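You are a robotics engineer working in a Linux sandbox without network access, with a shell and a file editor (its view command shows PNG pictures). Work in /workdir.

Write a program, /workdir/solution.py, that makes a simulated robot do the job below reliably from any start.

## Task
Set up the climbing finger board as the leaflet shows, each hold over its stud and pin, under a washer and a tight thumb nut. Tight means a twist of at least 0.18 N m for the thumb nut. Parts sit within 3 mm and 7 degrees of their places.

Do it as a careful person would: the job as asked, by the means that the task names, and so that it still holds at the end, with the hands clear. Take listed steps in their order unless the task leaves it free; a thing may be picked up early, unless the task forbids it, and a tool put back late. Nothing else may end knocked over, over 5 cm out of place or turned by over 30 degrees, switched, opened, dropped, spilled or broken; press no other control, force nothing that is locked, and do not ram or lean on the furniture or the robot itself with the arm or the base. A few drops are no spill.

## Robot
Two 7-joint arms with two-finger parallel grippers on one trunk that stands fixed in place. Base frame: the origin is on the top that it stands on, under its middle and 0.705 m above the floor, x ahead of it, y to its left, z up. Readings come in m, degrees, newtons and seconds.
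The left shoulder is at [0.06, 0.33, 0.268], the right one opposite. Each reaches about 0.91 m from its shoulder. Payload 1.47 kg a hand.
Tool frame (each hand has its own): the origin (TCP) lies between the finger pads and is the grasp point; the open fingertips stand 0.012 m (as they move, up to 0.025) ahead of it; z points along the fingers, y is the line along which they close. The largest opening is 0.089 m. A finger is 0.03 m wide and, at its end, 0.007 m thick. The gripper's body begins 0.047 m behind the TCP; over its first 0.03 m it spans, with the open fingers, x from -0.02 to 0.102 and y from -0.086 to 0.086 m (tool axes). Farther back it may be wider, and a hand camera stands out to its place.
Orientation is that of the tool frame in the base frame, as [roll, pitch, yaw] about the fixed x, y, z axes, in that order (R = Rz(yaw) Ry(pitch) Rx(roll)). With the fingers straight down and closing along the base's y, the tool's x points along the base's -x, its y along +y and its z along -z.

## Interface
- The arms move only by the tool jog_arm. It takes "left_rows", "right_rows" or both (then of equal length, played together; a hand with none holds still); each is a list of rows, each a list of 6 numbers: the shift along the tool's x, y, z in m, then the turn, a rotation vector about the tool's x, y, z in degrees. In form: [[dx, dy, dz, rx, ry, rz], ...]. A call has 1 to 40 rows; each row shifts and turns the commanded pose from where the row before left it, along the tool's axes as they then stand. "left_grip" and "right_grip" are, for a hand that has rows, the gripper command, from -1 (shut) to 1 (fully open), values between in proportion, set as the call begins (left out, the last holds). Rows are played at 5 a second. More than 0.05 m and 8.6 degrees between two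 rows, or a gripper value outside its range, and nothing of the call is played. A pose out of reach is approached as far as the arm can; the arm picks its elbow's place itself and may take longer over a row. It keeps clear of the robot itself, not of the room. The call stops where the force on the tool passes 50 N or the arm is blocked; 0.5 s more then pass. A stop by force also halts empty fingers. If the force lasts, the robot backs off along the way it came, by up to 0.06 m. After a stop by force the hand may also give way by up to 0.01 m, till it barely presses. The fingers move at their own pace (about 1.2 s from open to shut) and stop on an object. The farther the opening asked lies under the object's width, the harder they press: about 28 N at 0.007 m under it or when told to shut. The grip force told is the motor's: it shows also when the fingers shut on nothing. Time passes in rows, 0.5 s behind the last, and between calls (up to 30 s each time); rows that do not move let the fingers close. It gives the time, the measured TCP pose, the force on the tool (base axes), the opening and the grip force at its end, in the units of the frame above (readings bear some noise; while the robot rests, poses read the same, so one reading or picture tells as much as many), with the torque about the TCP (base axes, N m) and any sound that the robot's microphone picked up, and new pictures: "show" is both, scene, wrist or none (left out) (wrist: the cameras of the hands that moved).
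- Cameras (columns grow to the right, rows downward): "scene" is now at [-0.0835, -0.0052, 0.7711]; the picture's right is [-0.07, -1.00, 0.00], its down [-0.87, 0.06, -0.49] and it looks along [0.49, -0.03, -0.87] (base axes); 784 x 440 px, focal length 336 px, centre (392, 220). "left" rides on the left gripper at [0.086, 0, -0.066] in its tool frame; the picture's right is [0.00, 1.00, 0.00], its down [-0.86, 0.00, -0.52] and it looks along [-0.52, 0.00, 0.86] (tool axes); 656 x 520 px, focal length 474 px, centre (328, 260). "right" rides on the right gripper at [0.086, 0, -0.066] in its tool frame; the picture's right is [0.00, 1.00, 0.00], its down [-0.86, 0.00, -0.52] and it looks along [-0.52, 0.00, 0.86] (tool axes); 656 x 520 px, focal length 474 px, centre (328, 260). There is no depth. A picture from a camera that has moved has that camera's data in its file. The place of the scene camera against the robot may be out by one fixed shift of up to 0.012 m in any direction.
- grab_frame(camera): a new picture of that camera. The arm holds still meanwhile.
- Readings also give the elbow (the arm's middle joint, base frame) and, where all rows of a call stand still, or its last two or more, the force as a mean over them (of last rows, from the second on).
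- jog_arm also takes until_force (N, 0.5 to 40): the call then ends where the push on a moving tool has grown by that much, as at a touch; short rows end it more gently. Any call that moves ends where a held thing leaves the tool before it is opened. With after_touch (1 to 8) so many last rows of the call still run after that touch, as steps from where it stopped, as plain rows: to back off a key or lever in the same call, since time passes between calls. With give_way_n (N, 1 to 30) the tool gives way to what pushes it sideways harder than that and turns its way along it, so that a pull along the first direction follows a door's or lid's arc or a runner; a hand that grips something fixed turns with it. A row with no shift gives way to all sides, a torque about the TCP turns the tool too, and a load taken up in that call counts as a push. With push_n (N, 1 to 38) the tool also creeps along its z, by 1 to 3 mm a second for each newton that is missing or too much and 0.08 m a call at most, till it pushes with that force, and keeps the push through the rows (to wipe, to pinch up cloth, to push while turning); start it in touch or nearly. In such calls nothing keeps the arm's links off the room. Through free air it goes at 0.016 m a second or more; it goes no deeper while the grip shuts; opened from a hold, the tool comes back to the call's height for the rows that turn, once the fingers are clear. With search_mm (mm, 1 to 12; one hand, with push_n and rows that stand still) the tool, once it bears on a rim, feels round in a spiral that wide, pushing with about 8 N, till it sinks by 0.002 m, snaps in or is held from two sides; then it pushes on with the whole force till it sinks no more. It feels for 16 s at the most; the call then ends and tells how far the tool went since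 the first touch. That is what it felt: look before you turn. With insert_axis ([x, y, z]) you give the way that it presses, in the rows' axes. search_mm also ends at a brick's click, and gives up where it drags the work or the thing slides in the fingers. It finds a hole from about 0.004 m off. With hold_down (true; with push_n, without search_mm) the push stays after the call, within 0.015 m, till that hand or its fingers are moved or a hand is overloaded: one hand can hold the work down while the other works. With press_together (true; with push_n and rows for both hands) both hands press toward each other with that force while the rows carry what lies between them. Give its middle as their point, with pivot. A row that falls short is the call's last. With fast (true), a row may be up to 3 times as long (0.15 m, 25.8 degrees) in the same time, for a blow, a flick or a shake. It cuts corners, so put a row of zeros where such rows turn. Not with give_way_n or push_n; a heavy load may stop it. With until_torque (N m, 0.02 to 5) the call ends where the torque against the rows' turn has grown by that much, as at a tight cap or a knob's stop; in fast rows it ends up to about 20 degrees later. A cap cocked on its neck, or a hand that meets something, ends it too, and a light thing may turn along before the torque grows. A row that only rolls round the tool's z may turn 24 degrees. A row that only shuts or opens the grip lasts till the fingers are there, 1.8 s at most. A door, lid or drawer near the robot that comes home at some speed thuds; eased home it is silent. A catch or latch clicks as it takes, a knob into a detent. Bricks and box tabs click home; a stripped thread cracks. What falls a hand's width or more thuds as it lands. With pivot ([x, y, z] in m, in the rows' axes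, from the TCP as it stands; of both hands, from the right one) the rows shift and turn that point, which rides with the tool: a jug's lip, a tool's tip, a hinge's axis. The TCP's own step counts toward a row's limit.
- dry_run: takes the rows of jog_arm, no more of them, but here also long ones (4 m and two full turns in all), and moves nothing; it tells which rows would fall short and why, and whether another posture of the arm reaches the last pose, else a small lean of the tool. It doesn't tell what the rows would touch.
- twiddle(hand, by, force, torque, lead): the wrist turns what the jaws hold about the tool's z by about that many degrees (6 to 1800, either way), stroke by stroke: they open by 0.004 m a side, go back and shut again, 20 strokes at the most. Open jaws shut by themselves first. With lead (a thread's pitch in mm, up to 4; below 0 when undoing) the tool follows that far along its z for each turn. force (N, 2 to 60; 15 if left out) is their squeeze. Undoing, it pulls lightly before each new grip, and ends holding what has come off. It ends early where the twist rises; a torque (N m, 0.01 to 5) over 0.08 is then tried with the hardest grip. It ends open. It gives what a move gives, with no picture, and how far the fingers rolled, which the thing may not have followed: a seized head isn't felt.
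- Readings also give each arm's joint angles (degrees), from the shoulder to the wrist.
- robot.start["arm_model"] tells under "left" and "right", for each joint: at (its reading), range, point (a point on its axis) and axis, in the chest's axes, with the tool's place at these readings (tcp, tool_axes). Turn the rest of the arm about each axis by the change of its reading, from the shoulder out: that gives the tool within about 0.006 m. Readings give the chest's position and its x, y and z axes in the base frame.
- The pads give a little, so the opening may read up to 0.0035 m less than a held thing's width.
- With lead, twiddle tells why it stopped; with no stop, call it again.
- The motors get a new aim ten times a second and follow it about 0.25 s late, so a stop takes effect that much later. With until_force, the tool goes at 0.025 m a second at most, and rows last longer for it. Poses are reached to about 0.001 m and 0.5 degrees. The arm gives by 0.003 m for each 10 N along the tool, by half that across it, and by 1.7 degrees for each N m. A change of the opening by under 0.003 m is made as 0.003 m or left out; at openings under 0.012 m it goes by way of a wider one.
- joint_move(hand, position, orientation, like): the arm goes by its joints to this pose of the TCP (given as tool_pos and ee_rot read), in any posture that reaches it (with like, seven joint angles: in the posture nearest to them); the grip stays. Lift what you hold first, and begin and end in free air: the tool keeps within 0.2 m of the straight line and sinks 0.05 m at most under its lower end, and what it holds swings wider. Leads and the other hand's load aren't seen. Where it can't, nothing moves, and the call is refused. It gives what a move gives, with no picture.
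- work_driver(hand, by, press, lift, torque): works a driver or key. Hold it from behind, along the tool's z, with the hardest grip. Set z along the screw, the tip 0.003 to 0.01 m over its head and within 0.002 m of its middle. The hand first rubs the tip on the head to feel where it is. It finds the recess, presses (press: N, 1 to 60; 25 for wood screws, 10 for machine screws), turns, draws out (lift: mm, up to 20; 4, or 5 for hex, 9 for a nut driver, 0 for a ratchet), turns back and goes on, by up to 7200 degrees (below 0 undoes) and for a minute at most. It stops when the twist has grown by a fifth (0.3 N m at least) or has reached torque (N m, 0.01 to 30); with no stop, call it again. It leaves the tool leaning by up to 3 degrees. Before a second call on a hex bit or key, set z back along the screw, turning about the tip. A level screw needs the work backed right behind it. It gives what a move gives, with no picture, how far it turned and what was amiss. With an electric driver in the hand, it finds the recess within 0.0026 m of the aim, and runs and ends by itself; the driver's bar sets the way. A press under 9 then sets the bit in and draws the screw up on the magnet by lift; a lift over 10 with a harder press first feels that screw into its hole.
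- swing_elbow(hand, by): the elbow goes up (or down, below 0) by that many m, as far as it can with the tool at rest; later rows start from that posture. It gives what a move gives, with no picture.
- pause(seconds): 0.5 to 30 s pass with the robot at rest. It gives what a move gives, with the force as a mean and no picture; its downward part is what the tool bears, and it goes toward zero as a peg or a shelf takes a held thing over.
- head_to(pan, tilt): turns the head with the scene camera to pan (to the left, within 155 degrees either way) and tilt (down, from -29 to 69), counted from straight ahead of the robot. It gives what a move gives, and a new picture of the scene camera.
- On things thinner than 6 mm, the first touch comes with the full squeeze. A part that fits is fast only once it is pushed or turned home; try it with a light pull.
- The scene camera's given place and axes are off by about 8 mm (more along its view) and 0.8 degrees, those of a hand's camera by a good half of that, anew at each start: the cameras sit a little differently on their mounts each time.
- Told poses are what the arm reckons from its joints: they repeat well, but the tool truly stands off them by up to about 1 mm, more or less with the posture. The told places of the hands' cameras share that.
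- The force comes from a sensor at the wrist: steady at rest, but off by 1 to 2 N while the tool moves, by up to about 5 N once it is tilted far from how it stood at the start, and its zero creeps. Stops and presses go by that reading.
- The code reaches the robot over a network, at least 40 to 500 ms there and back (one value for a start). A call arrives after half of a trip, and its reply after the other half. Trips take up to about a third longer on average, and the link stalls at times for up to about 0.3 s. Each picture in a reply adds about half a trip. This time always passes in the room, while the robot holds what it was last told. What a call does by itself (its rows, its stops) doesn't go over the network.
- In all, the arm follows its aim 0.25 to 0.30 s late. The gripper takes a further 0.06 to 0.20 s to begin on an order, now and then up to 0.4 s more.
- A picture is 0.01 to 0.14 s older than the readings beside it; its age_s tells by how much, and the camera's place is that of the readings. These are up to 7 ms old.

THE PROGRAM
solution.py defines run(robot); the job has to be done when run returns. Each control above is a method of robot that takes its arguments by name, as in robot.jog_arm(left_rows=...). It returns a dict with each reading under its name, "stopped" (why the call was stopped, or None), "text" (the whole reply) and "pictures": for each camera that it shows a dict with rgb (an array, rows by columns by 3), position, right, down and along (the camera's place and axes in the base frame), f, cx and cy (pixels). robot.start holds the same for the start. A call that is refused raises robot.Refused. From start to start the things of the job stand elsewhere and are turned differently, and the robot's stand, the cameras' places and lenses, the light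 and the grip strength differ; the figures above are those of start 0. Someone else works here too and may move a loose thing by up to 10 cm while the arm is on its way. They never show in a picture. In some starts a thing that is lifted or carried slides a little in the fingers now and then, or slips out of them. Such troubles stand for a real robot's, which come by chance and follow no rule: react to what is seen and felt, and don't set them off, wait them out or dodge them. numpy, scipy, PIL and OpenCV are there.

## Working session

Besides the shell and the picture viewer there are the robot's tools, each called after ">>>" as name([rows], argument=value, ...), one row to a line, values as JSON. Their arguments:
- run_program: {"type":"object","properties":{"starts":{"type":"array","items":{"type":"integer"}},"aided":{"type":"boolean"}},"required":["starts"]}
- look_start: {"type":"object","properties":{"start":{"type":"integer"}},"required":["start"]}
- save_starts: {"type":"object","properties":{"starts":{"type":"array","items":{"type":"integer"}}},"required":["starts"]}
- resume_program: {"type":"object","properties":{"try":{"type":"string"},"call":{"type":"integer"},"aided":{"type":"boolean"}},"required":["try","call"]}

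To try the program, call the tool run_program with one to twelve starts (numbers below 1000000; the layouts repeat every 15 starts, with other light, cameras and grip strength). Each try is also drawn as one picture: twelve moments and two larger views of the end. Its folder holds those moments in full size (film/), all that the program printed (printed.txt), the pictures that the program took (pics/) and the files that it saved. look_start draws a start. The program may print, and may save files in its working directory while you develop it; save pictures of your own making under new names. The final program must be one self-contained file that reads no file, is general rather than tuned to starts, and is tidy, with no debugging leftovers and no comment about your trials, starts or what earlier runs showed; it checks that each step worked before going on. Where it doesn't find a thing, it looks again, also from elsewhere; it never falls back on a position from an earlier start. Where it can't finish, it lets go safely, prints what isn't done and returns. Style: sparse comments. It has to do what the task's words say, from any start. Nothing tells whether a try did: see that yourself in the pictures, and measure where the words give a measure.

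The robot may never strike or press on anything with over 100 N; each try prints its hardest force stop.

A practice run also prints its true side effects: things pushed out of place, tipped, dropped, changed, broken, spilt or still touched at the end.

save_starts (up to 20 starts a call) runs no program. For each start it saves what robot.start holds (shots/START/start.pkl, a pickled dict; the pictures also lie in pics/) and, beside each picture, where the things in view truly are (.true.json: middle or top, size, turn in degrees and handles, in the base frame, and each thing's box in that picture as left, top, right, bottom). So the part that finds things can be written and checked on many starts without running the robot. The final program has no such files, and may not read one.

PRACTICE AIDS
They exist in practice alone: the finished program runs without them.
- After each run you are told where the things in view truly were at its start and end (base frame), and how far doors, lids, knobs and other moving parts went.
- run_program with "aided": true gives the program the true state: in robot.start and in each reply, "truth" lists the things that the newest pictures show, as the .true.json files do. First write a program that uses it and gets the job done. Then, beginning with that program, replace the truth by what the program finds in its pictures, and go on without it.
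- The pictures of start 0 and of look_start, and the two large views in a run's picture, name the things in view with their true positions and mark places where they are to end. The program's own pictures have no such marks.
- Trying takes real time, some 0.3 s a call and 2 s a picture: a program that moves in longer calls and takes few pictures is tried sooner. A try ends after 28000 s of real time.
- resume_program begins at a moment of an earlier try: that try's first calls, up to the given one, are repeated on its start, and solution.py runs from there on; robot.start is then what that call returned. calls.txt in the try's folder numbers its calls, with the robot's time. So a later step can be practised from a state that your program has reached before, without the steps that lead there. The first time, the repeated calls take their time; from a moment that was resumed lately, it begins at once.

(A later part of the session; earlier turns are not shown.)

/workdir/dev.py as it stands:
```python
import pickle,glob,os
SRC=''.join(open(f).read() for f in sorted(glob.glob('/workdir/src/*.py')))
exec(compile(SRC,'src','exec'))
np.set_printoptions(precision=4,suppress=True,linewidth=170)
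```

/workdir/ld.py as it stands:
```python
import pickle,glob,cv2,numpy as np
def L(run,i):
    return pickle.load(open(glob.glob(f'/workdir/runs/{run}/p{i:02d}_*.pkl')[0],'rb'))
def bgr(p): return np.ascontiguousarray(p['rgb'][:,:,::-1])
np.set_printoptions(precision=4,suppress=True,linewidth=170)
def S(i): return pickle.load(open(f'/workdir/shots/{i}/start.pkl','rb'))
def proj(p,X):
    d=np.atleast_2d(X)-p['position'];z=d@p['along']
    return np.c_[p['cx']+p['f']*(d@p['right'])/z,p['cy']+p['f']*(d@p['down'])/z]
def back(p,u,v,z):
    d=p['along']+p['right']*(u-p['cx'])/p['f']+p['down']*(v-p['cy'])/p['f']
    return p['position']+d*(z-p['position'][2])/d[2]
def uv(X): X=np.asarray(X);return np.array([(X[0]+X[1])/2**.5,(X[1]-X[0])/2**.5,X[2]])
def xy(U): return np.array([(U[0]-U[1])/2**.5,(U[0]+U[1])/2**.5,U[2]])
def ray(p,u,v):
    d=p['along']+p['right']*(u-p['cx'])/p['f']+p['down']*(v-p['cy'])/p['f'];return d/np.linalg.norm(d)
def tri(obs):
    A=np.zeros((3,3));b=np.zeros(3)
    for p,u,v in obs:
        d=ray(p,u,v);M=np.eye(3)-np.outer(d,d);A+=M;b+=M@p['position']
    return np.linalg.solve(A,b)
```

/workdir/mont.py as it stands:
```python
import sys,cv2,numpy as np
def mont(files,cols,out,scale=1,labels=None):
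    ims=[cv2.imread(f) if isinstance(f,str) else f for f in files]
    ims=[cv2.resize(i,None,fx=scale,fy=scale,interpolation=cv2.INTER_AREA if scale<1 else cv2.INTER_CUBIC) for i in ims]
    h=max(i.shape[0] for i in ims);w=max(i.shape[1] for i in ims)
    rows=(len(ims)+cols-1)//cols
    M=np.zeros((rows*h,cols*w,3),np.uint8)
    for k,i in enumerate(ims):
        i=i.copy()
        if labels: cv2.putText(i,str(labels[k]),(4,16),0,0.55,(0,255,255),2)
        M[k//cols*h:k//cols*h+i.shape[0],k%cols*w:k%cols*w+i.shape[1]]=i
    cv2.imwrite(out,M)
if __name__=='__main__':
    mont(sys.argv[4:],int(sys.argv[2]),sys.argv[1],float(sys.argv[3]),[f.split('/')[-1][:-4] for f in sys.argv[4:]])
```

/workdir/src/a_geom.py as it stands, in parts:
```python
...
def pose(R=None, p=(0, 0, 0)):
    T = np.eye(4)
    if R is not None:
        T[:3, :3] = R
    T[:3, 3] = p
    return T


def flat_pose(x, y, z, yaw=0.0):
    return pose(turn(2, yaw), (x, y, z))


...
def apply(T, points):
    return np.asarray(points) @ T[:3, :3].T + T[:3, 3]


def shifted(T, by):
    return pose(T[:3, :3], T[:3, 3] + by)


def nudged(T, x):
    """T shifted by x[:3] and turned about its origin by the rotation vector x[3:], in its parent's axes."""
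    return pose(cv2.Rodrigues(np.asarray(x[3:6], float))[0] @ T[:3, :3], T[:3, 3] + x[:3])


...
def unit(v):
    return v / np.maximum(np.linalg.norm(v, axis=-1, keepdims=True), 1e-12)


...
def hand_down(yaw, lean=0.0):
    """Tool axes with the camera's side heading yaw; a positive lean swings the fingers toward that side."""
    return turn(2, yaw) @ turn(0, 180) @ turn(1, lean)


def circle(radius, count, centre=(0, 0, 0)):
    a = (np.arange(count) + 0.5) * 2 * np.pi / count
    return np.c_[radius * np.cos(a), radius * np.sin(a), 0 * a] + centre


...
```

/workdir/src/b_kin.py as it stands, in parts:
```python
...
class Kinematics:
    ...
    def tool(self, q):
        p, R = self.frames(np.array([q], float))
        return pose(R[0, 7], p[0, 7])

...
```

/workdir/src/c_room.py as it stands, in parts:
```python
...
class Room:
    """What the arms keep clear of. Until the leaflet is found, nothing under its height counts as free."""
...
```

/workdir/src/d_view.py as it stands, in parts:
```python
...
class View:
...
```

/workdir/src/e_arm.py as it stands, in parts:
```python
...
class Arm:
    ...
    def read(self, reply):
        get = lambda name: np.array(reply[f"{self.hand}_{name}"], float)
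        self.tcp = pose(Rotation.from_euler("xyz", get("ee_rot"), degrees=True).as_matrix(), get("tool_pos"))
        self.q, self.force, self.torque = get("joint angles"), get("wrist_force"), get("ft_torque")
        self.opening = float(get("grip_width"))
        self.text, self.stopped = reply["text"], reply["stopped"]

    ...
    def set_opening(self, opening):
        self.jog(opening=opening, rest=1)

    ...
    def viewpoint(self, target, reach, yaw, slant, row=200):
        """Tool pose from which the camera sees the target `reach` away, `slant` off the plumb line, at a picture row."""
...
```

View /workdir/v/a.png

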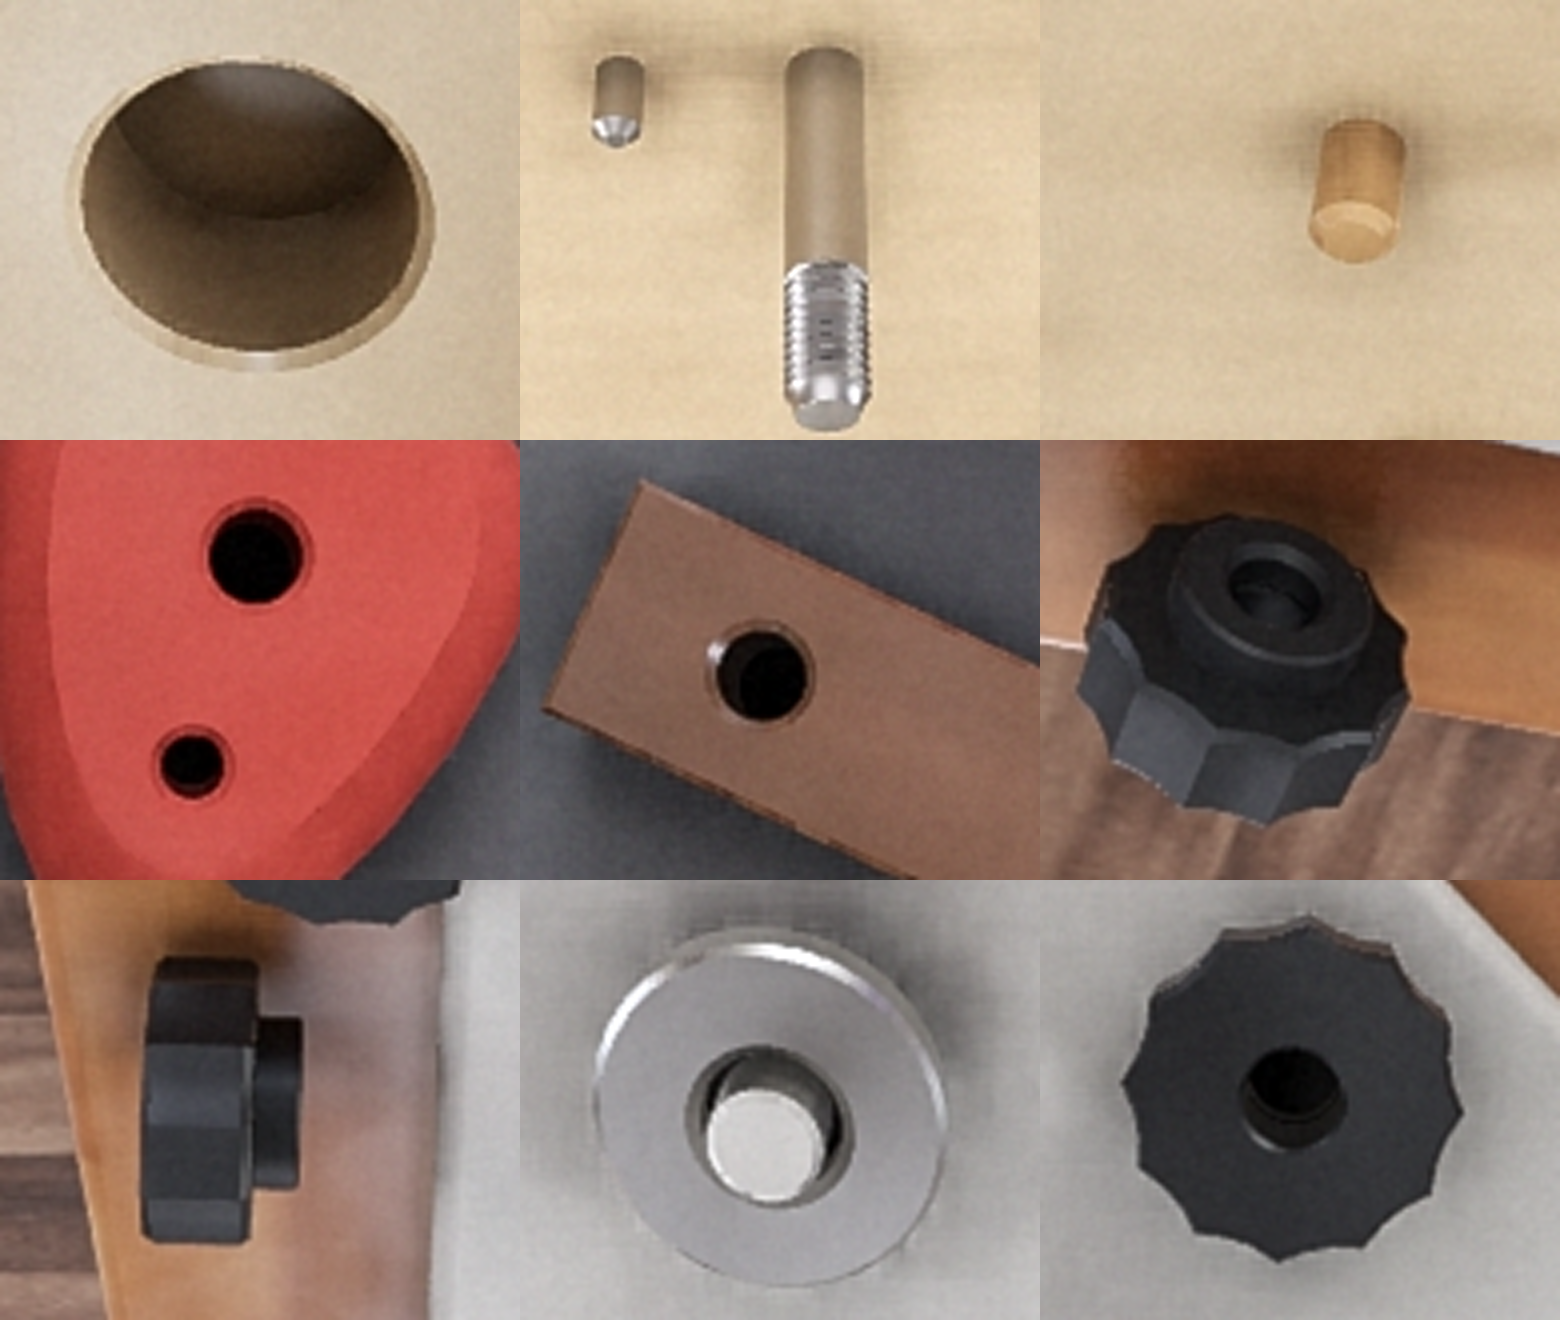

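```bash
cd /workdir && cat > ba.py <<'EOF'
exec(open('/workdir/dev.py').read())
from ld import *
import sys
class A: opening=.089
def load(run,ids):
    out=[]
    for i in ids:
        p=L(run,i);v=View(p,A);v.lum=np.log(v.rgb.astype(np.float32).mean(2)+8);v.gam=v.rgb.astype(np.float32).mean(2);out.append(v)
    return out
def prj(v,C,P,f=1,k=0):
    c=apply(inv(C),P);x=c[:,:2]/c[:,2:];x=x*(1+k*(x**2).sum(1,keepdims=True));return v.middle+v.f*f*x
def holes(g):
    return np.array([[i*g[0],j*g[1]/2,0] for j in(-1,1) for i in(-1,0,1)])
def rim(c,r,ch,eye,n=48):
    d=circle(1,n);P=c+d*r-[0,0,ch]
    X=P+(eye-P)*(ch/(eye[2]-P[:,2]))[:,None]
    hid=np.linalg.norm(X-c,axis=1)>r+ch
    P[hid]=(c+d*(r+ch))[hid]
    return P,np.cross([0,0,1],d),d
def search(img,x,n,R):
    s=np.arange(-R-1,R+1.01,.25)
    pts=(x[:,None]+n[:,None]*s[None,:,None]).astype(np.float32)
    pr=cv2.remap(img,pts[...,0],pts[...,1],cv2.INTER_CUBIC,borderMode=cv2.BORDER_REPLICATE)
    g=ndimage.gaussian_filter1d(pr,2.5,axis=1,order=1)
    k=g[:,2:-2].argmax(1)+2;i=np.arange(len(x))
    a,b,c=g[i,k-1],g[i,k],g[i,k+1]
    return s[k]+.25*np.clip(.5*(a-c)/np.minimum(a-2*b+c,-1e-9),-1,1),b
def ba(V,freef=False,perview=False,B0=None):
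    x=np.zeros(6+6+4+2+(3*len(V) if perview else 0));x[12:16]=[.038,.044,.013,.0015]
    B0=flat_pose(.416,.093,0,45)@flat_pose(0,-.056,.022) if B0 is None else B0
    def cams(x):
        C=[v.tool@nudged(MOUNT,x[:6]) for v in V]
        if perview: C=[shifted(c,x[18+3*i:21+3*i]) for i,c in enumerate(C)]
        return C
    def model(x,C):
        B=nudged(B0,x[6:12]);eye=apply(inv(B),C[:3,3])
        r=[rim(h,x[14],x[15],eye) for h in holes(x[12:14])]
        return [apply(B,np.vstack([a[0] for a in r]))]+[np.vstack([a[k] for a in r])@B[:3,:3].T for k in(1,2)]
    for R in (20,12,6,3,2,2):
        obs=[]
        for v,C in zip(V,cams(x)):
            P,t,d=model(x,C);p=prj(v,C,P,1+x[16],x[17]);tt=unit(prj(v,C,P+t*1e-4,1+x[16],x[17])-p);n=np.c_[tt[:,1],-tt[:,0]]
            n*=np.sign(((prj(v,C,P+d*1e-4,1+x[16],x[17])-p)*n).sum(1))[:,None]
            o,s=search(v.gam,p,n,R);ok=(p>4).all(1)&(p<[652,516]).all(1)&(s>1.5)
            obs.append((p+n*o[:,None],n,ok))
        def res(x,parts=False):
            r=[((prj(v,C,model(x,C)[0],1+x[16],x[17])-e)*n).sum(1)[ok] for v,C,(e,n,ok) in zip(V,cams(x),obs)]
            if parts: return r
            pr=[x[16:18]*(0.01 if freef and R<5 else 1e5),x[18:]/.0005,(x[14:16]-[.013,.0015])*(1e6 if R>5 else 10)]
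            return np.concatenate(r+pr)
        x=least_squares(res,x,loss='cauchy',f_scale=max(R/5,.5),x_scale=.001,max_nfev=12).x
    r=res(x,True)
    print('mount',x[:3]*1e3,np.degrees(x[3:6]),'board',nudged(B0,x[6:12])[:3,3]*1e3,np.degrees(x[9:12]));print(' geom',x[12:16]*1e3,'f,k',x[16:18],'rms',np.round([np.sqrt(np.median(a**2))*1.48 for a in r],2))
    if perview: print(np.round(x[18:].reshape(-1,3).T*1e3,2))
    return x,cams(x),nudged(B0,x[6:12])
if __name__=='__main__':
    for ids in (range(0,10),range(30,40)):
        V=load('009_start4',ids)
        ba(V);ba(V,True);ba(V,True,True)
EOF
time python3 ba.py
```

```text
mount [-2.1339 -3.6647  3.3075] [-0.3281  0.5608 -0.0476] board [456.7186  51.5976  26.4925] [-0.0935  0.0422 -0.1302]
 geom [40.3225 46.3683 13.0269  1.5027] f,k [-0. -0.] rms [0.89 1.34 1.15 0.52 0.34 0.19 0.25 0.3  0.32 0.36]
mount [-3.345  -3.6909  4.33  ] [-0.3328  0.6214 -0.044 ] board [456.7563  51.558   26.6826] [-0.143   0.0019 -0.1316]
 geom [40.6901 46.7978 13.1466  1.5071] f,k [-0.0155 -0.0189] rms [0.97 1.3  1.12 0.33 0.32 0.18 0.26 0.3  0.28 0.27]
mount [-2.7851 -4.1226  5.7008] [-0.4438  0.4791 -0.0852] board [456.6827  51.6388  26.3413] [-0.0829  0.0645 -0.1148]
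 geom [39.9215 45.9139 12.8813  1.4997] f,k [-0.0002  0.0008] rms [0.13 0.14 0.14 0.13 0.16 0.09 0.14 0.13 0.1  0.22]
[[-0.06  0.62 -0.16  0.02  0.03  0.12 -0.03  0.04 -0.15  0.05]
 [ 0.51  0.1  -0.58 -0.25 -0.19 -0.   -0.01  0.08 -0.02  0.41]
 [ 0.15  0.65 -0.11 -0.2   0.06  0.1  -0.13  0.09 -0.18  0.02]]
mount [ 3.8269  1.9349 -6.0632] [0.1025 0.7433 0.7412] board [457.0571  53.5474  26.8158] [-0.117   0.0486 -0.4547]
 geom [40.6461 46.7603 13.1042  1.4951] f,k [-0.  0.] rms [0.3  0.44 0.22 0.22 0.32 0.64 0.38 0.28 0.17 0.5 ]
mount [ 2.524   1.9313 -4.9569] [0.0955 0.7974 0.7652] board [457.0845  53.5073  27.0525] [-0.1722 -0.0285 -0.4796]
 geom [41.0843 47.2785 13.2446  1.4984] f,k [-0.018  -0.0076] rms [0.2  0.36 0.21 0.16 0.37 0.55 0.43 0.3  0.16 0.39]
mount [ 2.9069  1.9213 -2.9481] [0.2945 0.6408 0.3212] board [457.0024  53.6271  26.7438] [-0.0543  0.0331  0.0165]
 geom [40.2159 46.2576 12.9633  1.5002] f,k [-0.0021  0.0017] rms [0.13 0.13 0.16 0.14 0.18 0.11 0.12 0.13 0.12 0.32]
[[ 0.11  0.16 -0.06  0.03 -0.13  0.13 -0.27 -0.04 -0.07  0.05]
 [ 0.01  0.1   0.07 -0.05 -0.07 -0.3   0.06 -0.11  0.04  0.62]
 [ 0.09 -0.2   0.03  0.07  0.2   0.06 -0.11 -0.02 -0.14  0.  ]]
real	1m0.236s
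user	1m19.055s
sys	0m0.270s
```

```bash
cd /workdir && cat > ba2.py <<'EOF'
from ba import *
out={}
for name,ids in (('R',range(0,10)),('L',range(30,40))):
    V=load('009_start4',ids);x,C,B=ba(V,False,True)
    out[name]=(x,C,B)
pickle.dump(out,open('ba_out.pkl','wb'))
EOF
python3 ba2.py >/dev/null; cat > o.py <<'EOF'
from ba import *
from mont import mont
out=pickle.load(open('ba_out.pkl','rb'))
VV=[]
for name,ids in (('R',range(0,10)),('L',range(30,40))):
    x,C,B=out[name]
    for v,c in zip(load('009_start4',ids),C): v.C=inv(B)@c;VV.append(v)
def ortho(v,x0,x1,y0,y1,z,s):
    X,Y=np.meshgrid(np.arange(x0,x1,s),np.arange(y1,y0,-s));P=np.c_[X.ravel(),Y.ravel(),np.full(X.size,z)]
    p=prj(v,v.C,P).astype(np.float32).reshape(*X.shape,2)
    im=cv2.remap(v.rgb[:,:,::-1].astype(np.float32),p[...,0],p[...,1],cv2.INTER_LINEAR,borderValue=(np.nan,)*3)
    im[(p[...,1]>360)&(np.abs(p[...,0]-328)>150)]=np.nan
    return im
if __name__=='__main__':
    im=np.nanmedian([ortho(v,-.18,.18,-.07,.19,0,.00025) for v in VV],0);im=np.nan_to_num(im).astype(np.uint8)
    for gx in range(-180,180,20):
        cv2.line(im,((gx+180)*4,0),((gx+180)*4,12),(0,0,255));cv2.putText(im,str(gx),((gx+180)*4,24),0,.4,(255,0,0))
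    for gy in range(-60,190,20):
        cv2.line(im,(0,(190-gy)*4),(12,(190-gy)*4),(0,0,255));cv2.putText(im,str(gy),(14,(190-gy)*4),0,.4,(255,0,0))
    cv2.imwrite('v/a.png',im)
EOF
python3 o.py 2>/dev/null
```

```text
(no output)
```

View /workdir/v/a.png

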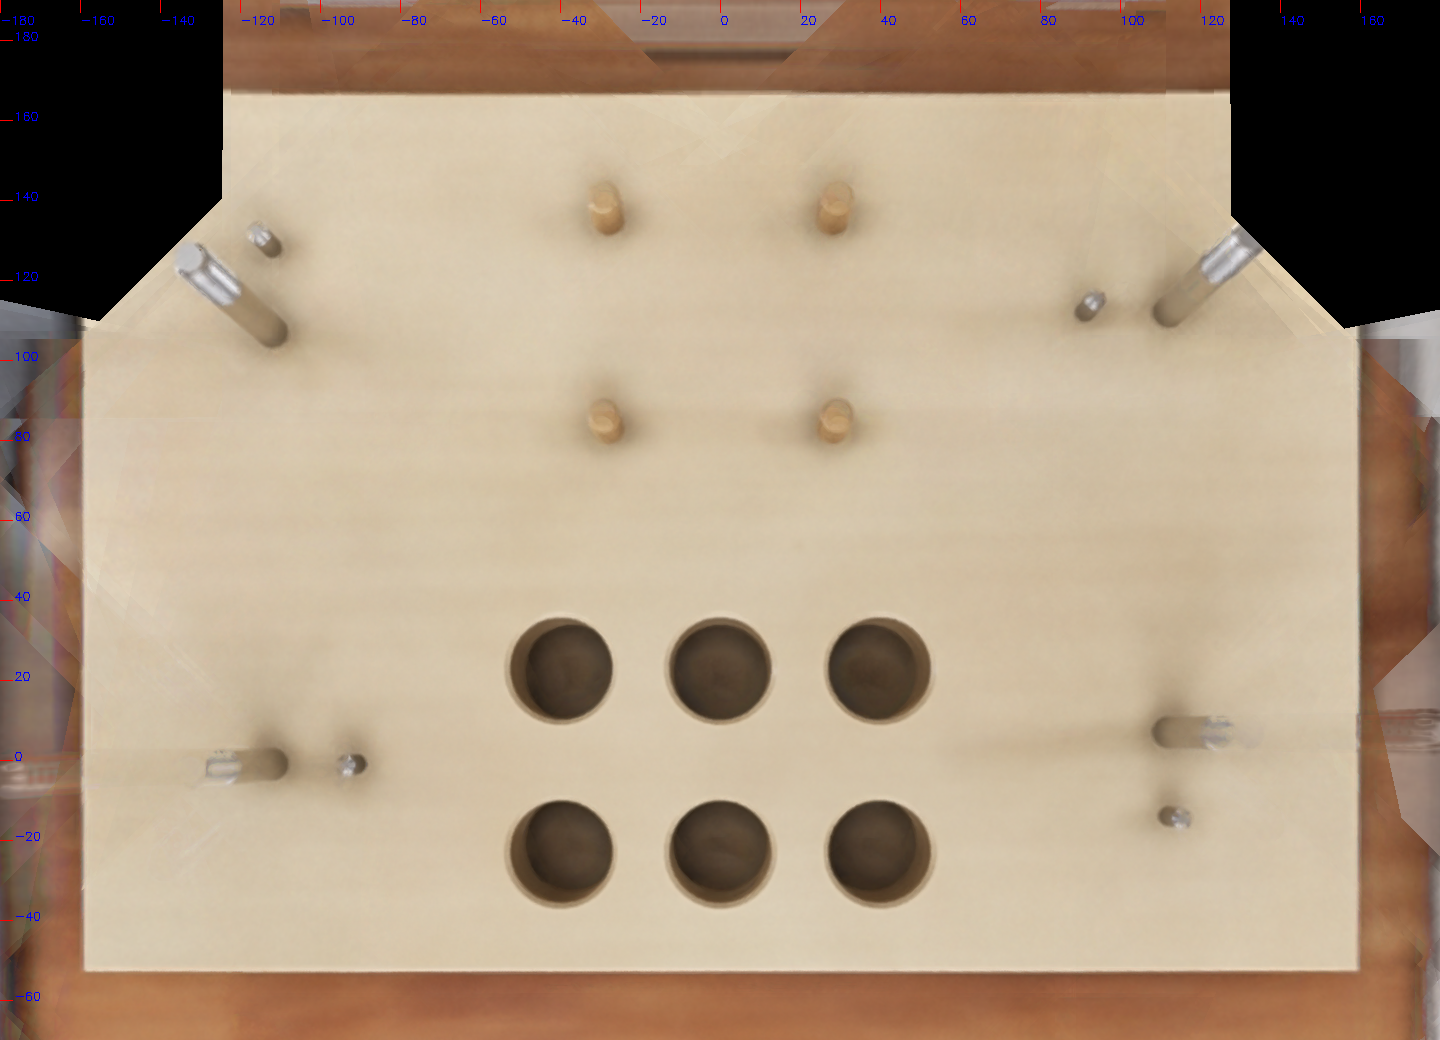

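```bash
cd /workdir && python3 -c "
from ld import *
from mont import mont
mont([bgr(L('004_start%d'%s,3)) for s in range(1,13)],4,'v/a.png',0.62,list(range(1,13)))
mont([bgr(L('004_start%d'%s,4)) for s in range(1,13)],4,'v/b.png',0.62,list(range(1,13)))
print(L('004_start1',3)['truth'][:3])
"
```

```text
[{'name': 'red climbing hold', 'centre': [0.253, -0.106, 0.02], 'size': [0.057, 0.07, 0.022], 'yaw': 53.0, 'tilt': 0, 'foot_top_z': [0.009, 0.031]}, {'name': 'thick washer', 'centre': [0.683, 0.148, 0.018], 'size': [0.022, 0.022, 0.004], 'yaw': 45.0, 'tilt': 0, 'foot_top_z': [0.016, 0.02]}, {'name': 'blue climbing hold', 'centre': [0.226, -0.298, 0.02], 'size': [0.048, 0.078, 0.022], 'yaw': 107.0, 'tilt': 0, 'foot_top_z': [0.009, 0.031]}]
```

View /workdir/v/a.png

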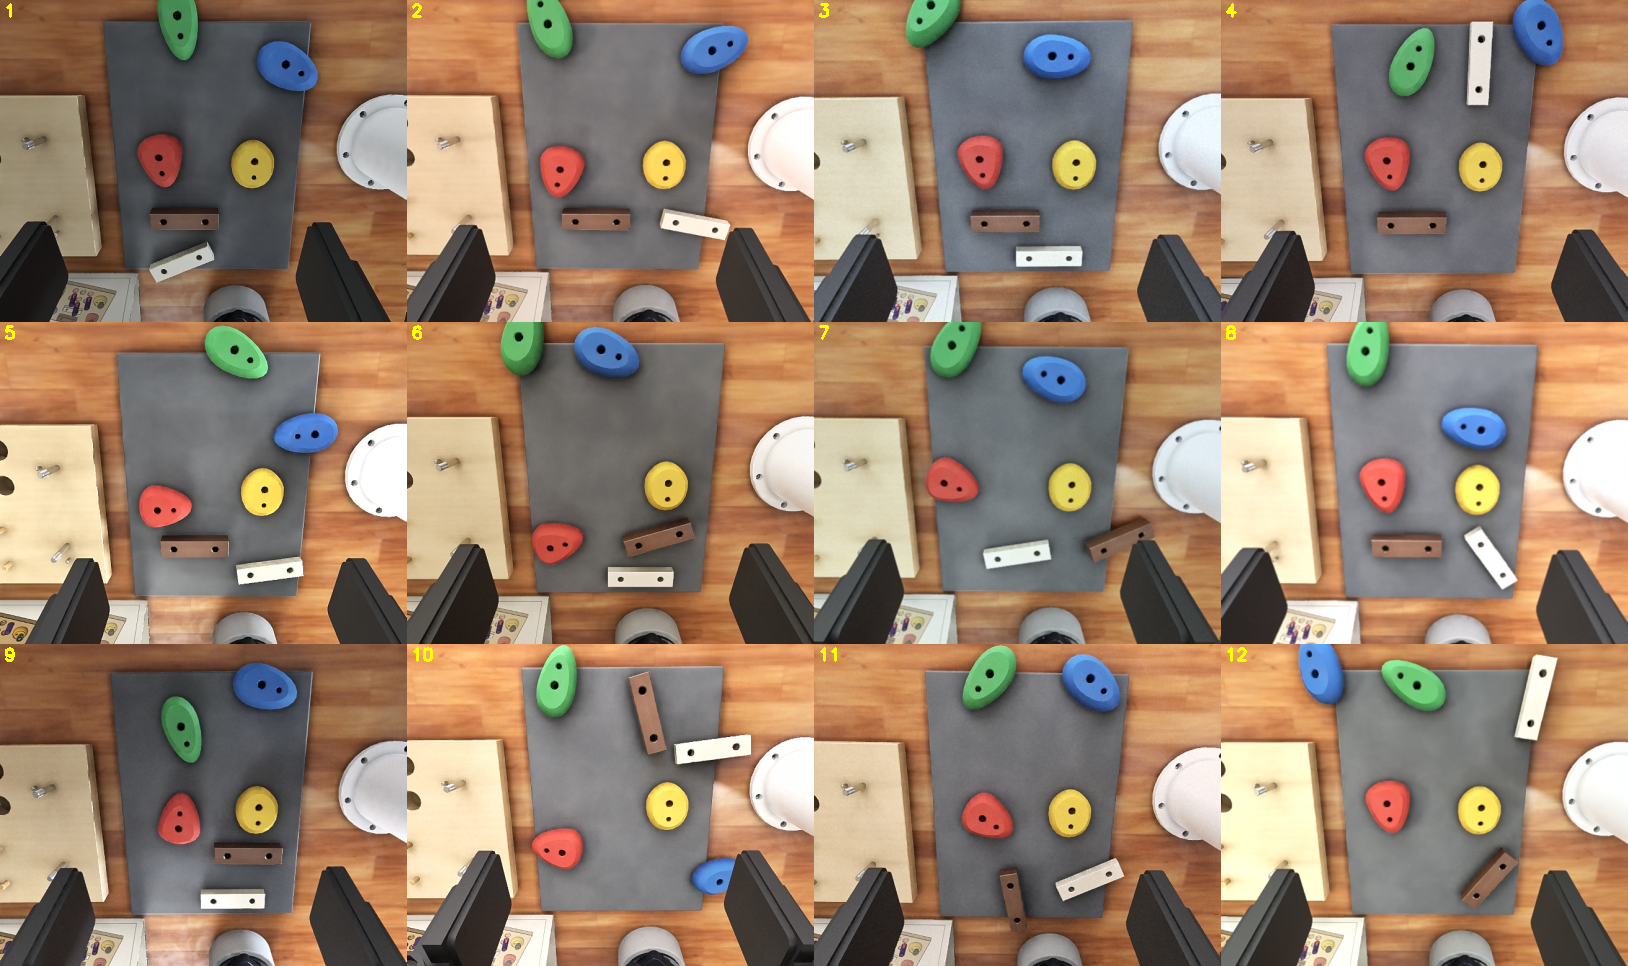

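View /workdir/v/b.png

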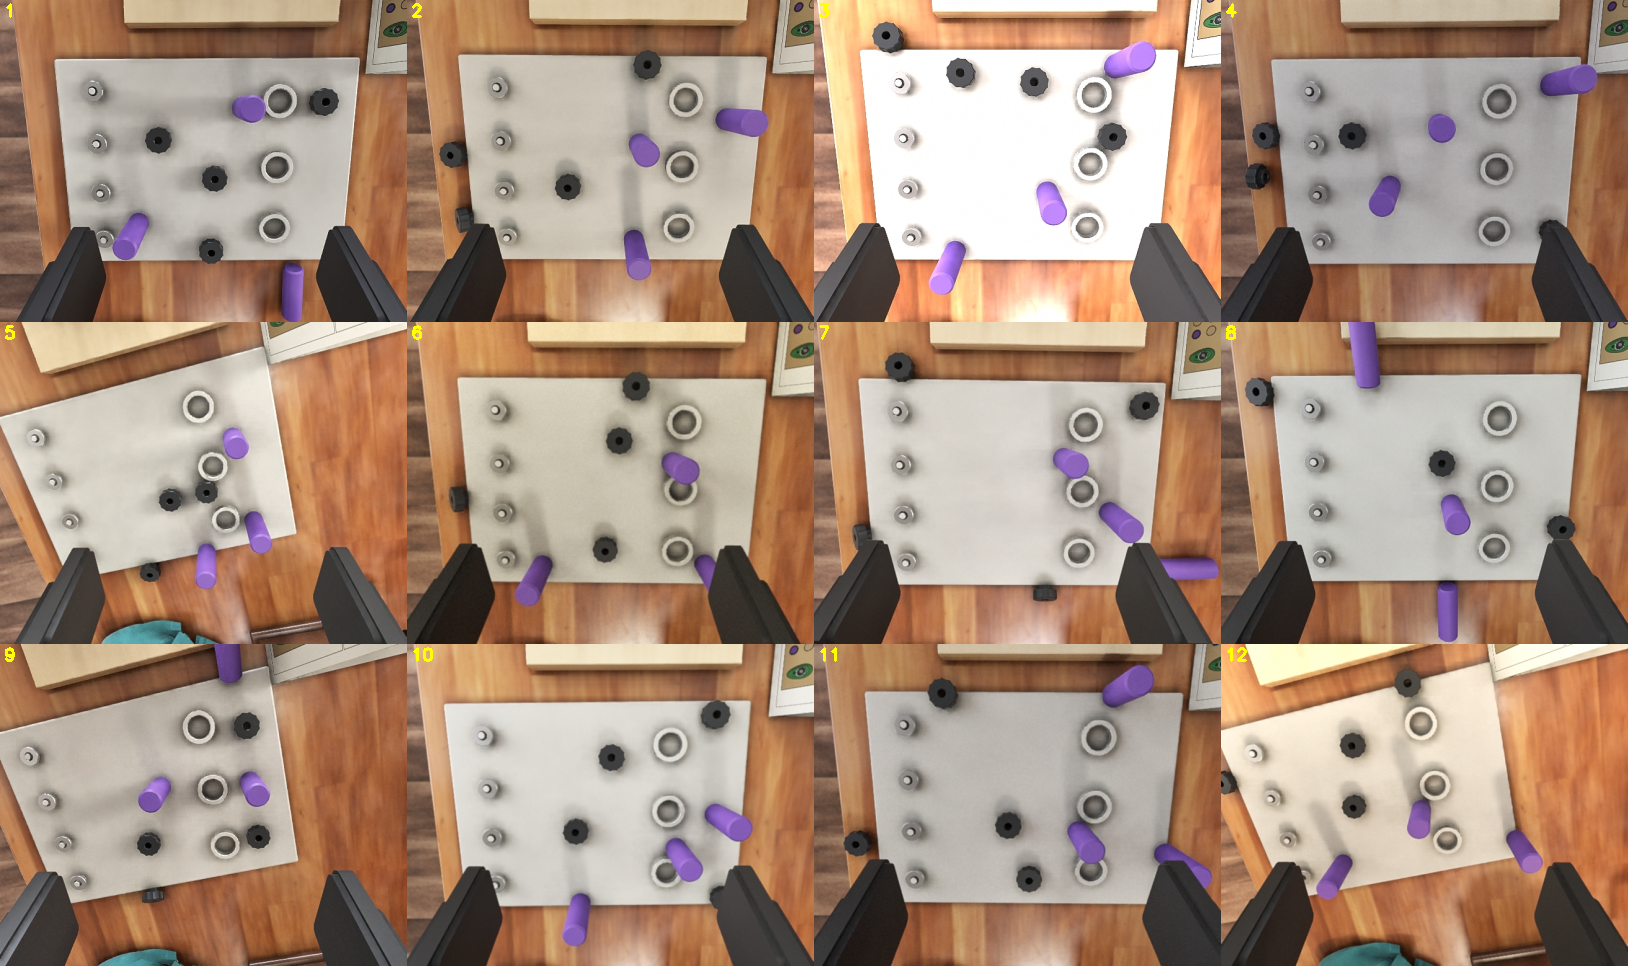

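```bash
cd /workdir && python3 -c "
from ld import *
for t in L('004_start4',3)['truth']: print(t['name'],t['centre'],t['yaw'],t['tilt'])
"
cat > solution.py <<'EOF'
exec(open('/workdir/dev.py').read())
def run(robot):
    room=Room();L=Arm(robot,'left',room);R=Arm(robot,'right',room);L.other=R;R.other=L
    room.board=flat_pose(.416,.093,0,45);room.leaflet=room.board@flat_pose(0,.153,0)
    n=[0]
    def snap(a,tag):
        r=robot.grab_frame(camera=a.hand);p=r['pictures'][a.hand];p['opening']=a.opening;p['hand']=a.hand;p['tag']=tag;p['q']=a.q;p['other']=a.other.tcp;p['other_opening']=a.other.opening
        pickle.dump(p,open(f'p{n[0]:02d}_{tag}.pkl','wb'));n[0]+=1
    def see(a,tag,*k,floor=.07):
        try:
            a.go(a.viewpoint(*k),floor=floor);snap(a,tag)
            if 'leant' in a.text: print('leant',tag,a.q)
        except Trouble as e: print(tag,k[1:],'no')
    R.jog(shifted(R.aim,UP*.12))
    L.go(pose(hand_down(200),(.42,.55,.35)))
    T={t['name'].split()[0]:np.array(t['centre']) for t in pickle.load(open(glob.glob('/workdir/runs/004_start4/p03_*')[0],'rb'))['truth']}
    for name in ('red','yellow','green','blue'):
        for v in [(.18,-20,0,200),(.18,70,10,200)]+[(.2,y,58,130) for y in (-90,-45,0,45,90,135)]+[(.26,y,72,100) for y in (-30,15,60)]: see(R,name,T[name],*v)
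    for v in [(.18,-20,0,200),(.2,20,50,130)]: see(R,'pale',T['pale'],*v)
    R.go(pose(hand_down(0),(.45,-.3,.3)))
    for yaw in (135,45):
        L.go(pose(hand_down(yaw),(.55,.2,.22)))
        for op in (.089,.03):
            L.set_opening(op)
            R.go(pose(hand_down(0),(.4,-.2,.3)))
            see(R,'grip',L.tcp[:3,3]+UP*.04,.3,225,88,160)
            see(R,'grip',L.tcp[:3,3]+UP*.04,.3,-45,88,160)
        R.go(pose(hand_down(0),(.4,-.2,.3)))
    for op in (.07,.055,.03,.02,0):
        L.set_opening(op);snap(L,'own')
EOF
```

```text
red climbing hold [0.253, -0.106, 0.02] 53.0 0
thick washer [0.683, 0.148, 0.018] 45.0 0
blue climbing hold [0.239, -0.344, 0.02] 77.0 0
thick washer [0.724, 0.19, 0.018] 45.0 0
yellow climbing hold [0.166, -0.187, 0.02] 45.0 0
thick washer [0.765, 0.231, 0.018] 45.0 0
green climbing hold [0.319, -0.218, 0.02] -162.0 0
thick washer [0.806, 0.272, 0.018] 45.0 0
dark finger rung [0.175, -0.069, 0.019] 45.0 0
pale finger rung [0.262, -0.272, 0.016] 135.0 0
climbing peg [0.61, 0.274, 0.044] 11.0 0
climbing peg [0.701, 0.284, 0.044] 174.0 0
climbing peg [0.493, 0.33, 0.044] 44.0 0
thumb nut [0.798, 0.168, 0.014] -137.0 90
thumb nut [0.756, 0.143, 0.01] 69.0 13
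thumb nut [0.605, 0.457, 0.017] 140.0 0
```

>>> run_program(starts=[4])

```text
start 4: the program ran to its end; ended at 193 s after 137 calls; force stops 0; side effects: none; picture: runs/010_start4/film.png
truly, at the start (base frame, m): red climbing hold middle [0.253, -0.106, 0.02], turned 53.0 degrees; thick washer middle [0.683, 0.148, 0.018], turned 45.0 degrees; thick washer middle [0.724, 0.19, 0.018], turned 45.0 degrees; yellow climbing hold middle [0.166, -0.187, 0.02], turned 45.0 degrees; thick washer middle [0.765, 0.231, 0.018], turned 45.0 degrees; thick washer middle [0.806, 0.272, 0.018], turned 45.0 degrees; dark finger rung middle [0.175, -0.069, 0.019], turned 45.0 degrees; climbing peg middle [0.61, 0.274, 0.044], turned 11.0 degrees; climbing peg middle [0.701, 0.284, 0.044], turned 174.0 degrees; climbing peg middle [0.493, 0.33, 0.044], turned 44.0 degrees; thumb nut middle [0.798, 0.168, 0.014], turned -137.0 degrees; thumb nut middle [0.756, 0.143, 0.01], turned 69.0 degrees; thumb nut middle [0.605, 0.457, 0.017], turned 140.0 degrees; thumb nut middle [0.686, 0.214, 0.017], turned -48.0 degrees; finger board leaflet middle [0.239, 0.27, 0.133], turned 45.0 degrees; finger board middle [0.416, 0.093, 0.033], turned 45.0 degrees
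truly, at the end (base frame, m): red climbing hold middle [0.253, -0.106, 0.02], turned 53.0 degrees; thick washer middle [0.683, 0.148, 0.018], turned 45.0 degrees; blue climbing hold middle [0.239, -0.344, 0.02], turned 77.0 degrees; yellow climbing hold middle [0.166, -0.187, 0.02], turned 45.0 degrees; green climbing hold middle [0.319, -0.218, 0.02], turned -162.0 degrees; dark finger rung middle [0.175, -0.069, 0.019], turned 45.0 degrees; pale finger rung middle [0.262, -0.272, 0.016], turned 135.0 degrees; climbing peg middle [0.61, 0.274, 0.044], turned 11.0 degrees; climbing peg middle [0.701, 0.284, 0.044], turned 174.0 degrees; climbing peg middle [0.493, 0.33, 0.044], turned 44.0 degrees; fixings board middle [0.656, 0.298, 0.012], turned 45.0 degrees; finger board middle [0.416, 0.093, 0.033], turned 45.0 degrees; finger board leaflet middle [0.239, 0.27, 0.133], turned 45.0 degrees; climbing hold board middle [0.211, -0.147, 0.005], turned 45.0 degrees
yellow (0.18, 70, 10, 200) no
yellow (0.2, -90, 58, 130) no
yellow (0.2, 135, 58, 130) no
blue (0.18, -20, 0, 200) no
blue (0.2, 135, 58, 130) no
blue (0.26, -30, 72, 100) no
grip (0.3, -45, 88, 160) no
grip (0.3, -45, 88, 160) no
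grip (0.3, -45, 88, 160) no
grip (0.3, -45, 88, 160) no
```

```bash
cd /workdir && ls runs/010_start4/*.pkl | xargs -n1 basename | tr '\n' ' ' && python3 -c "
from ld import *
from mont import mont
r='010_start4'
ids=[8,9,10,17,26,27,28,37]
mont([bgr(L(r,i))[0:260,150:500] for i in ids],4,'v/a.png',1.2,ids)
ids=[40,41,42,43]
mont([bgr(L(r,i))[0:400,150:520] for i in ids],4,'v/b.png',1.25,ids)
"
```

```text
p00_red.pkl p01_red.pkl p02_red.pkl p03_red.pkl p04_red.pkl p05_red.pkl p06_red.pkl p07_red.pkl p08_red.pkl p09_red.pkl p10_red.pkl p11_yellow.pkl p12_yellow.pkl p13_yellow.pkl p14_yellow.pkl p15_yellow.pkl p16_yellow.pkl p17_yellow.pkl p18_yellow.pkl p19_green.pkl p20_green.pkl p21_green.pkl p22_green.pkl p23_green.pkl p24_green.pkl p25_green.pkl p26_green.pkl p27_green.pkl p28_green.pkl p29_green.pkl p30_blue.pkl p31_blue.pkl p32_blue.pkl p33_blue.pkl p34_blue.pkl p35_blue.pkl p36_blue.pkl p37_blue.pkl p38_pale.pkl p39_pale.pkl p40_grip.pkl p41_grip.pkl p42_grip.pkl p43_grip.pkl p44_own.pkl p45_own.pkl p46_own.pkl p47_own.pkl p48_own.pkl 
```

View /workdir/v/a.png

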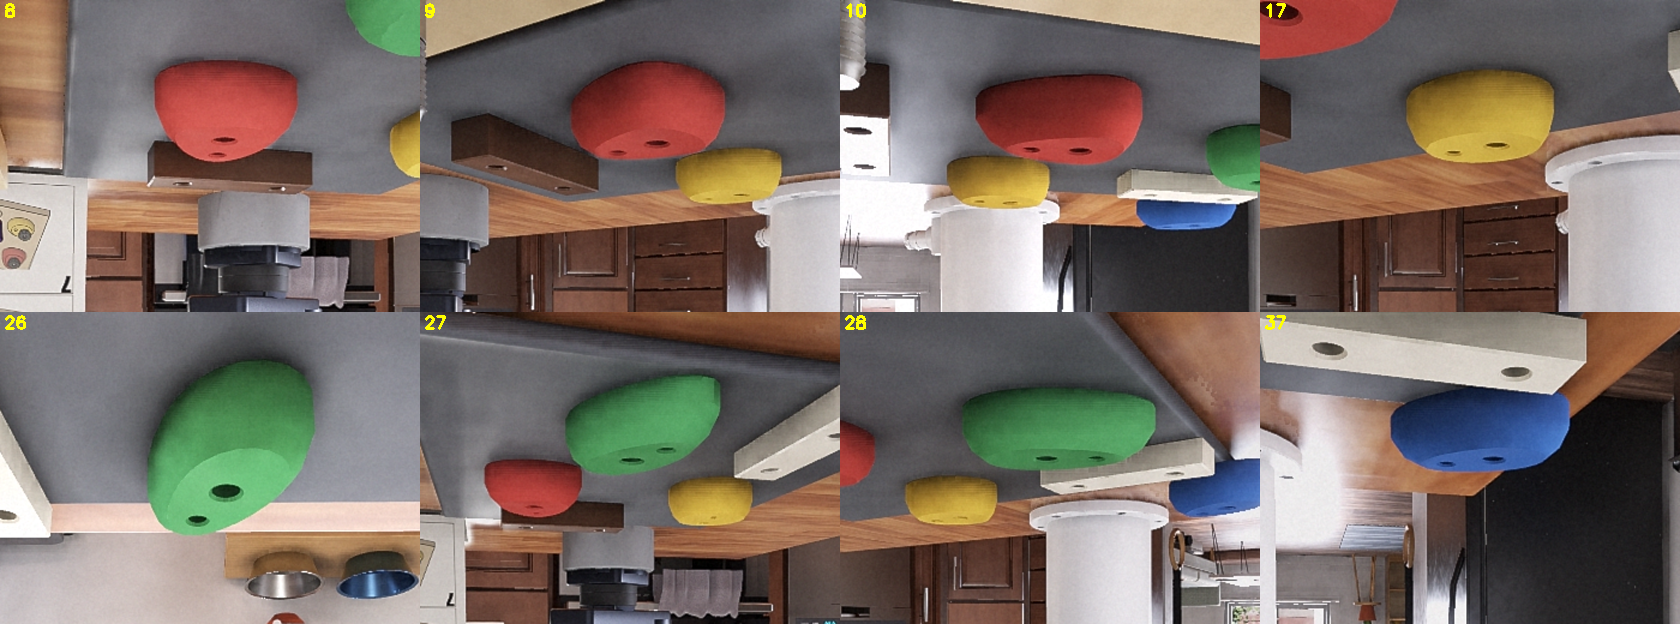

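View /workdir/v/b.png

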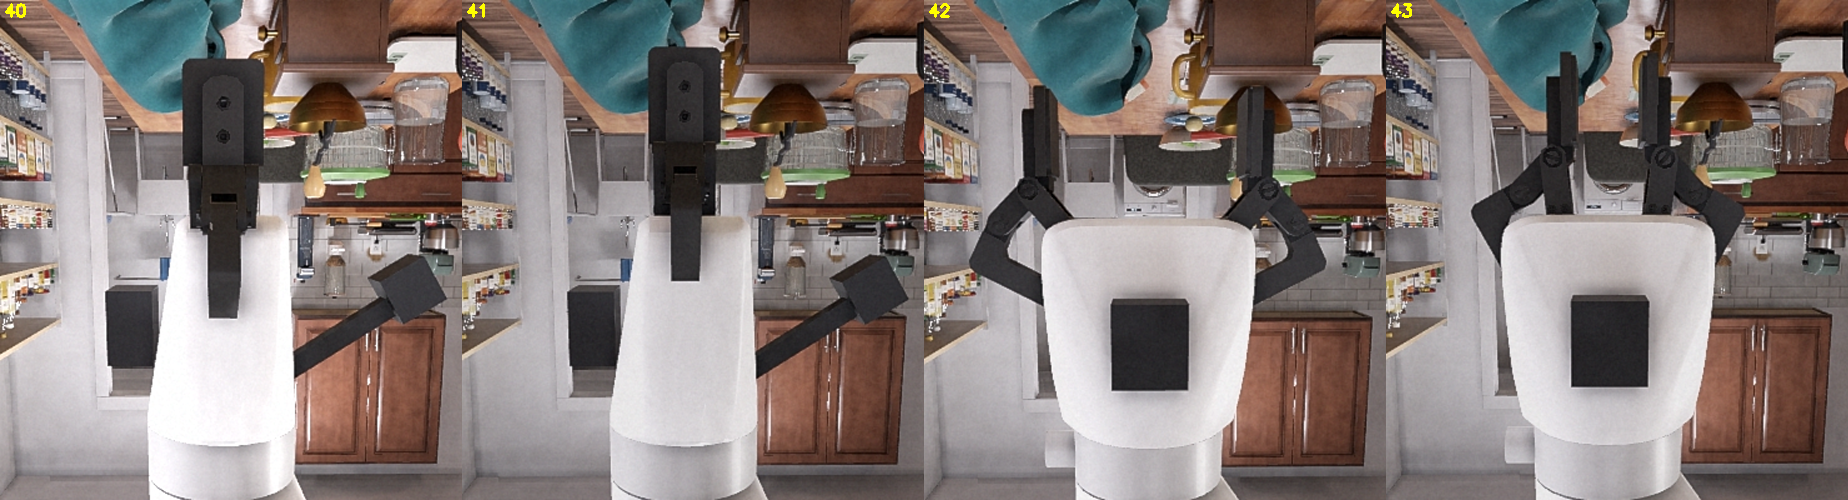

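```bash
cd /workdir && cat > g.py <<'EOF'
from ba import *
from mont import mont
out=pickle.load(open('ba_out.pkl','rb'))
ims=[]
for i,ax,off in ((40,0,0),(42,1,0),(43,1,0)):
    p=L('010_start4',i);v=View(p,A);C=v.tool@nudged(MOUNT,out['R'][0][:6]);T=p['other']
    s=1/3000
    X,Z=np.meshgrid(np.arange(-.09+(.02 if ax==0 else 0),.09+(.02 if ax==0 else 0),s),np.arange(-.16,.04,s));P=np.zeros((X.size,3));P[:,ax]=X.ravel();P[:,2]=Z.ravel()
    q=prj(v,C,apply(T,P)).astype(np.float32).reshape(*X.shape,2)
    im=cv2.remap(np.ascontiguousarray(v.rgb[:,:,::-1]),q[...,0],q[...,1],cv2.INTER_CUBIC);im=(255*(im/255.)**.6).astype(np.uint8)
    for g in range(-160,120,20):
        x=int((g/1000-X[0,0])/s);z=int((g/1000-Z[0,0])/s)
        cv2.line(im,(x,0),(x,600),(0,200,255),1);cv2.line(im,(0,z),(540,z),(0,200,255),1);cv2.putText(im,str(g),(x,595),0,.4,(255,0,0));cv2.putText(im,str(g),(0,z),0,.4,(255,0,0))
    ims.append(im);print(p['other_opening'],apply(inv(T),C[:3,3]))
mont(ims,3,'v/a.png')
EOF
python3 g.py
```

```text
0.0888 [-0.0039 -0.2933 -0.0503]
0.0888 [-0.2931  0.0051 -0.0501]
0.0296 [-0.2935  0.0049 -0.0506]
```

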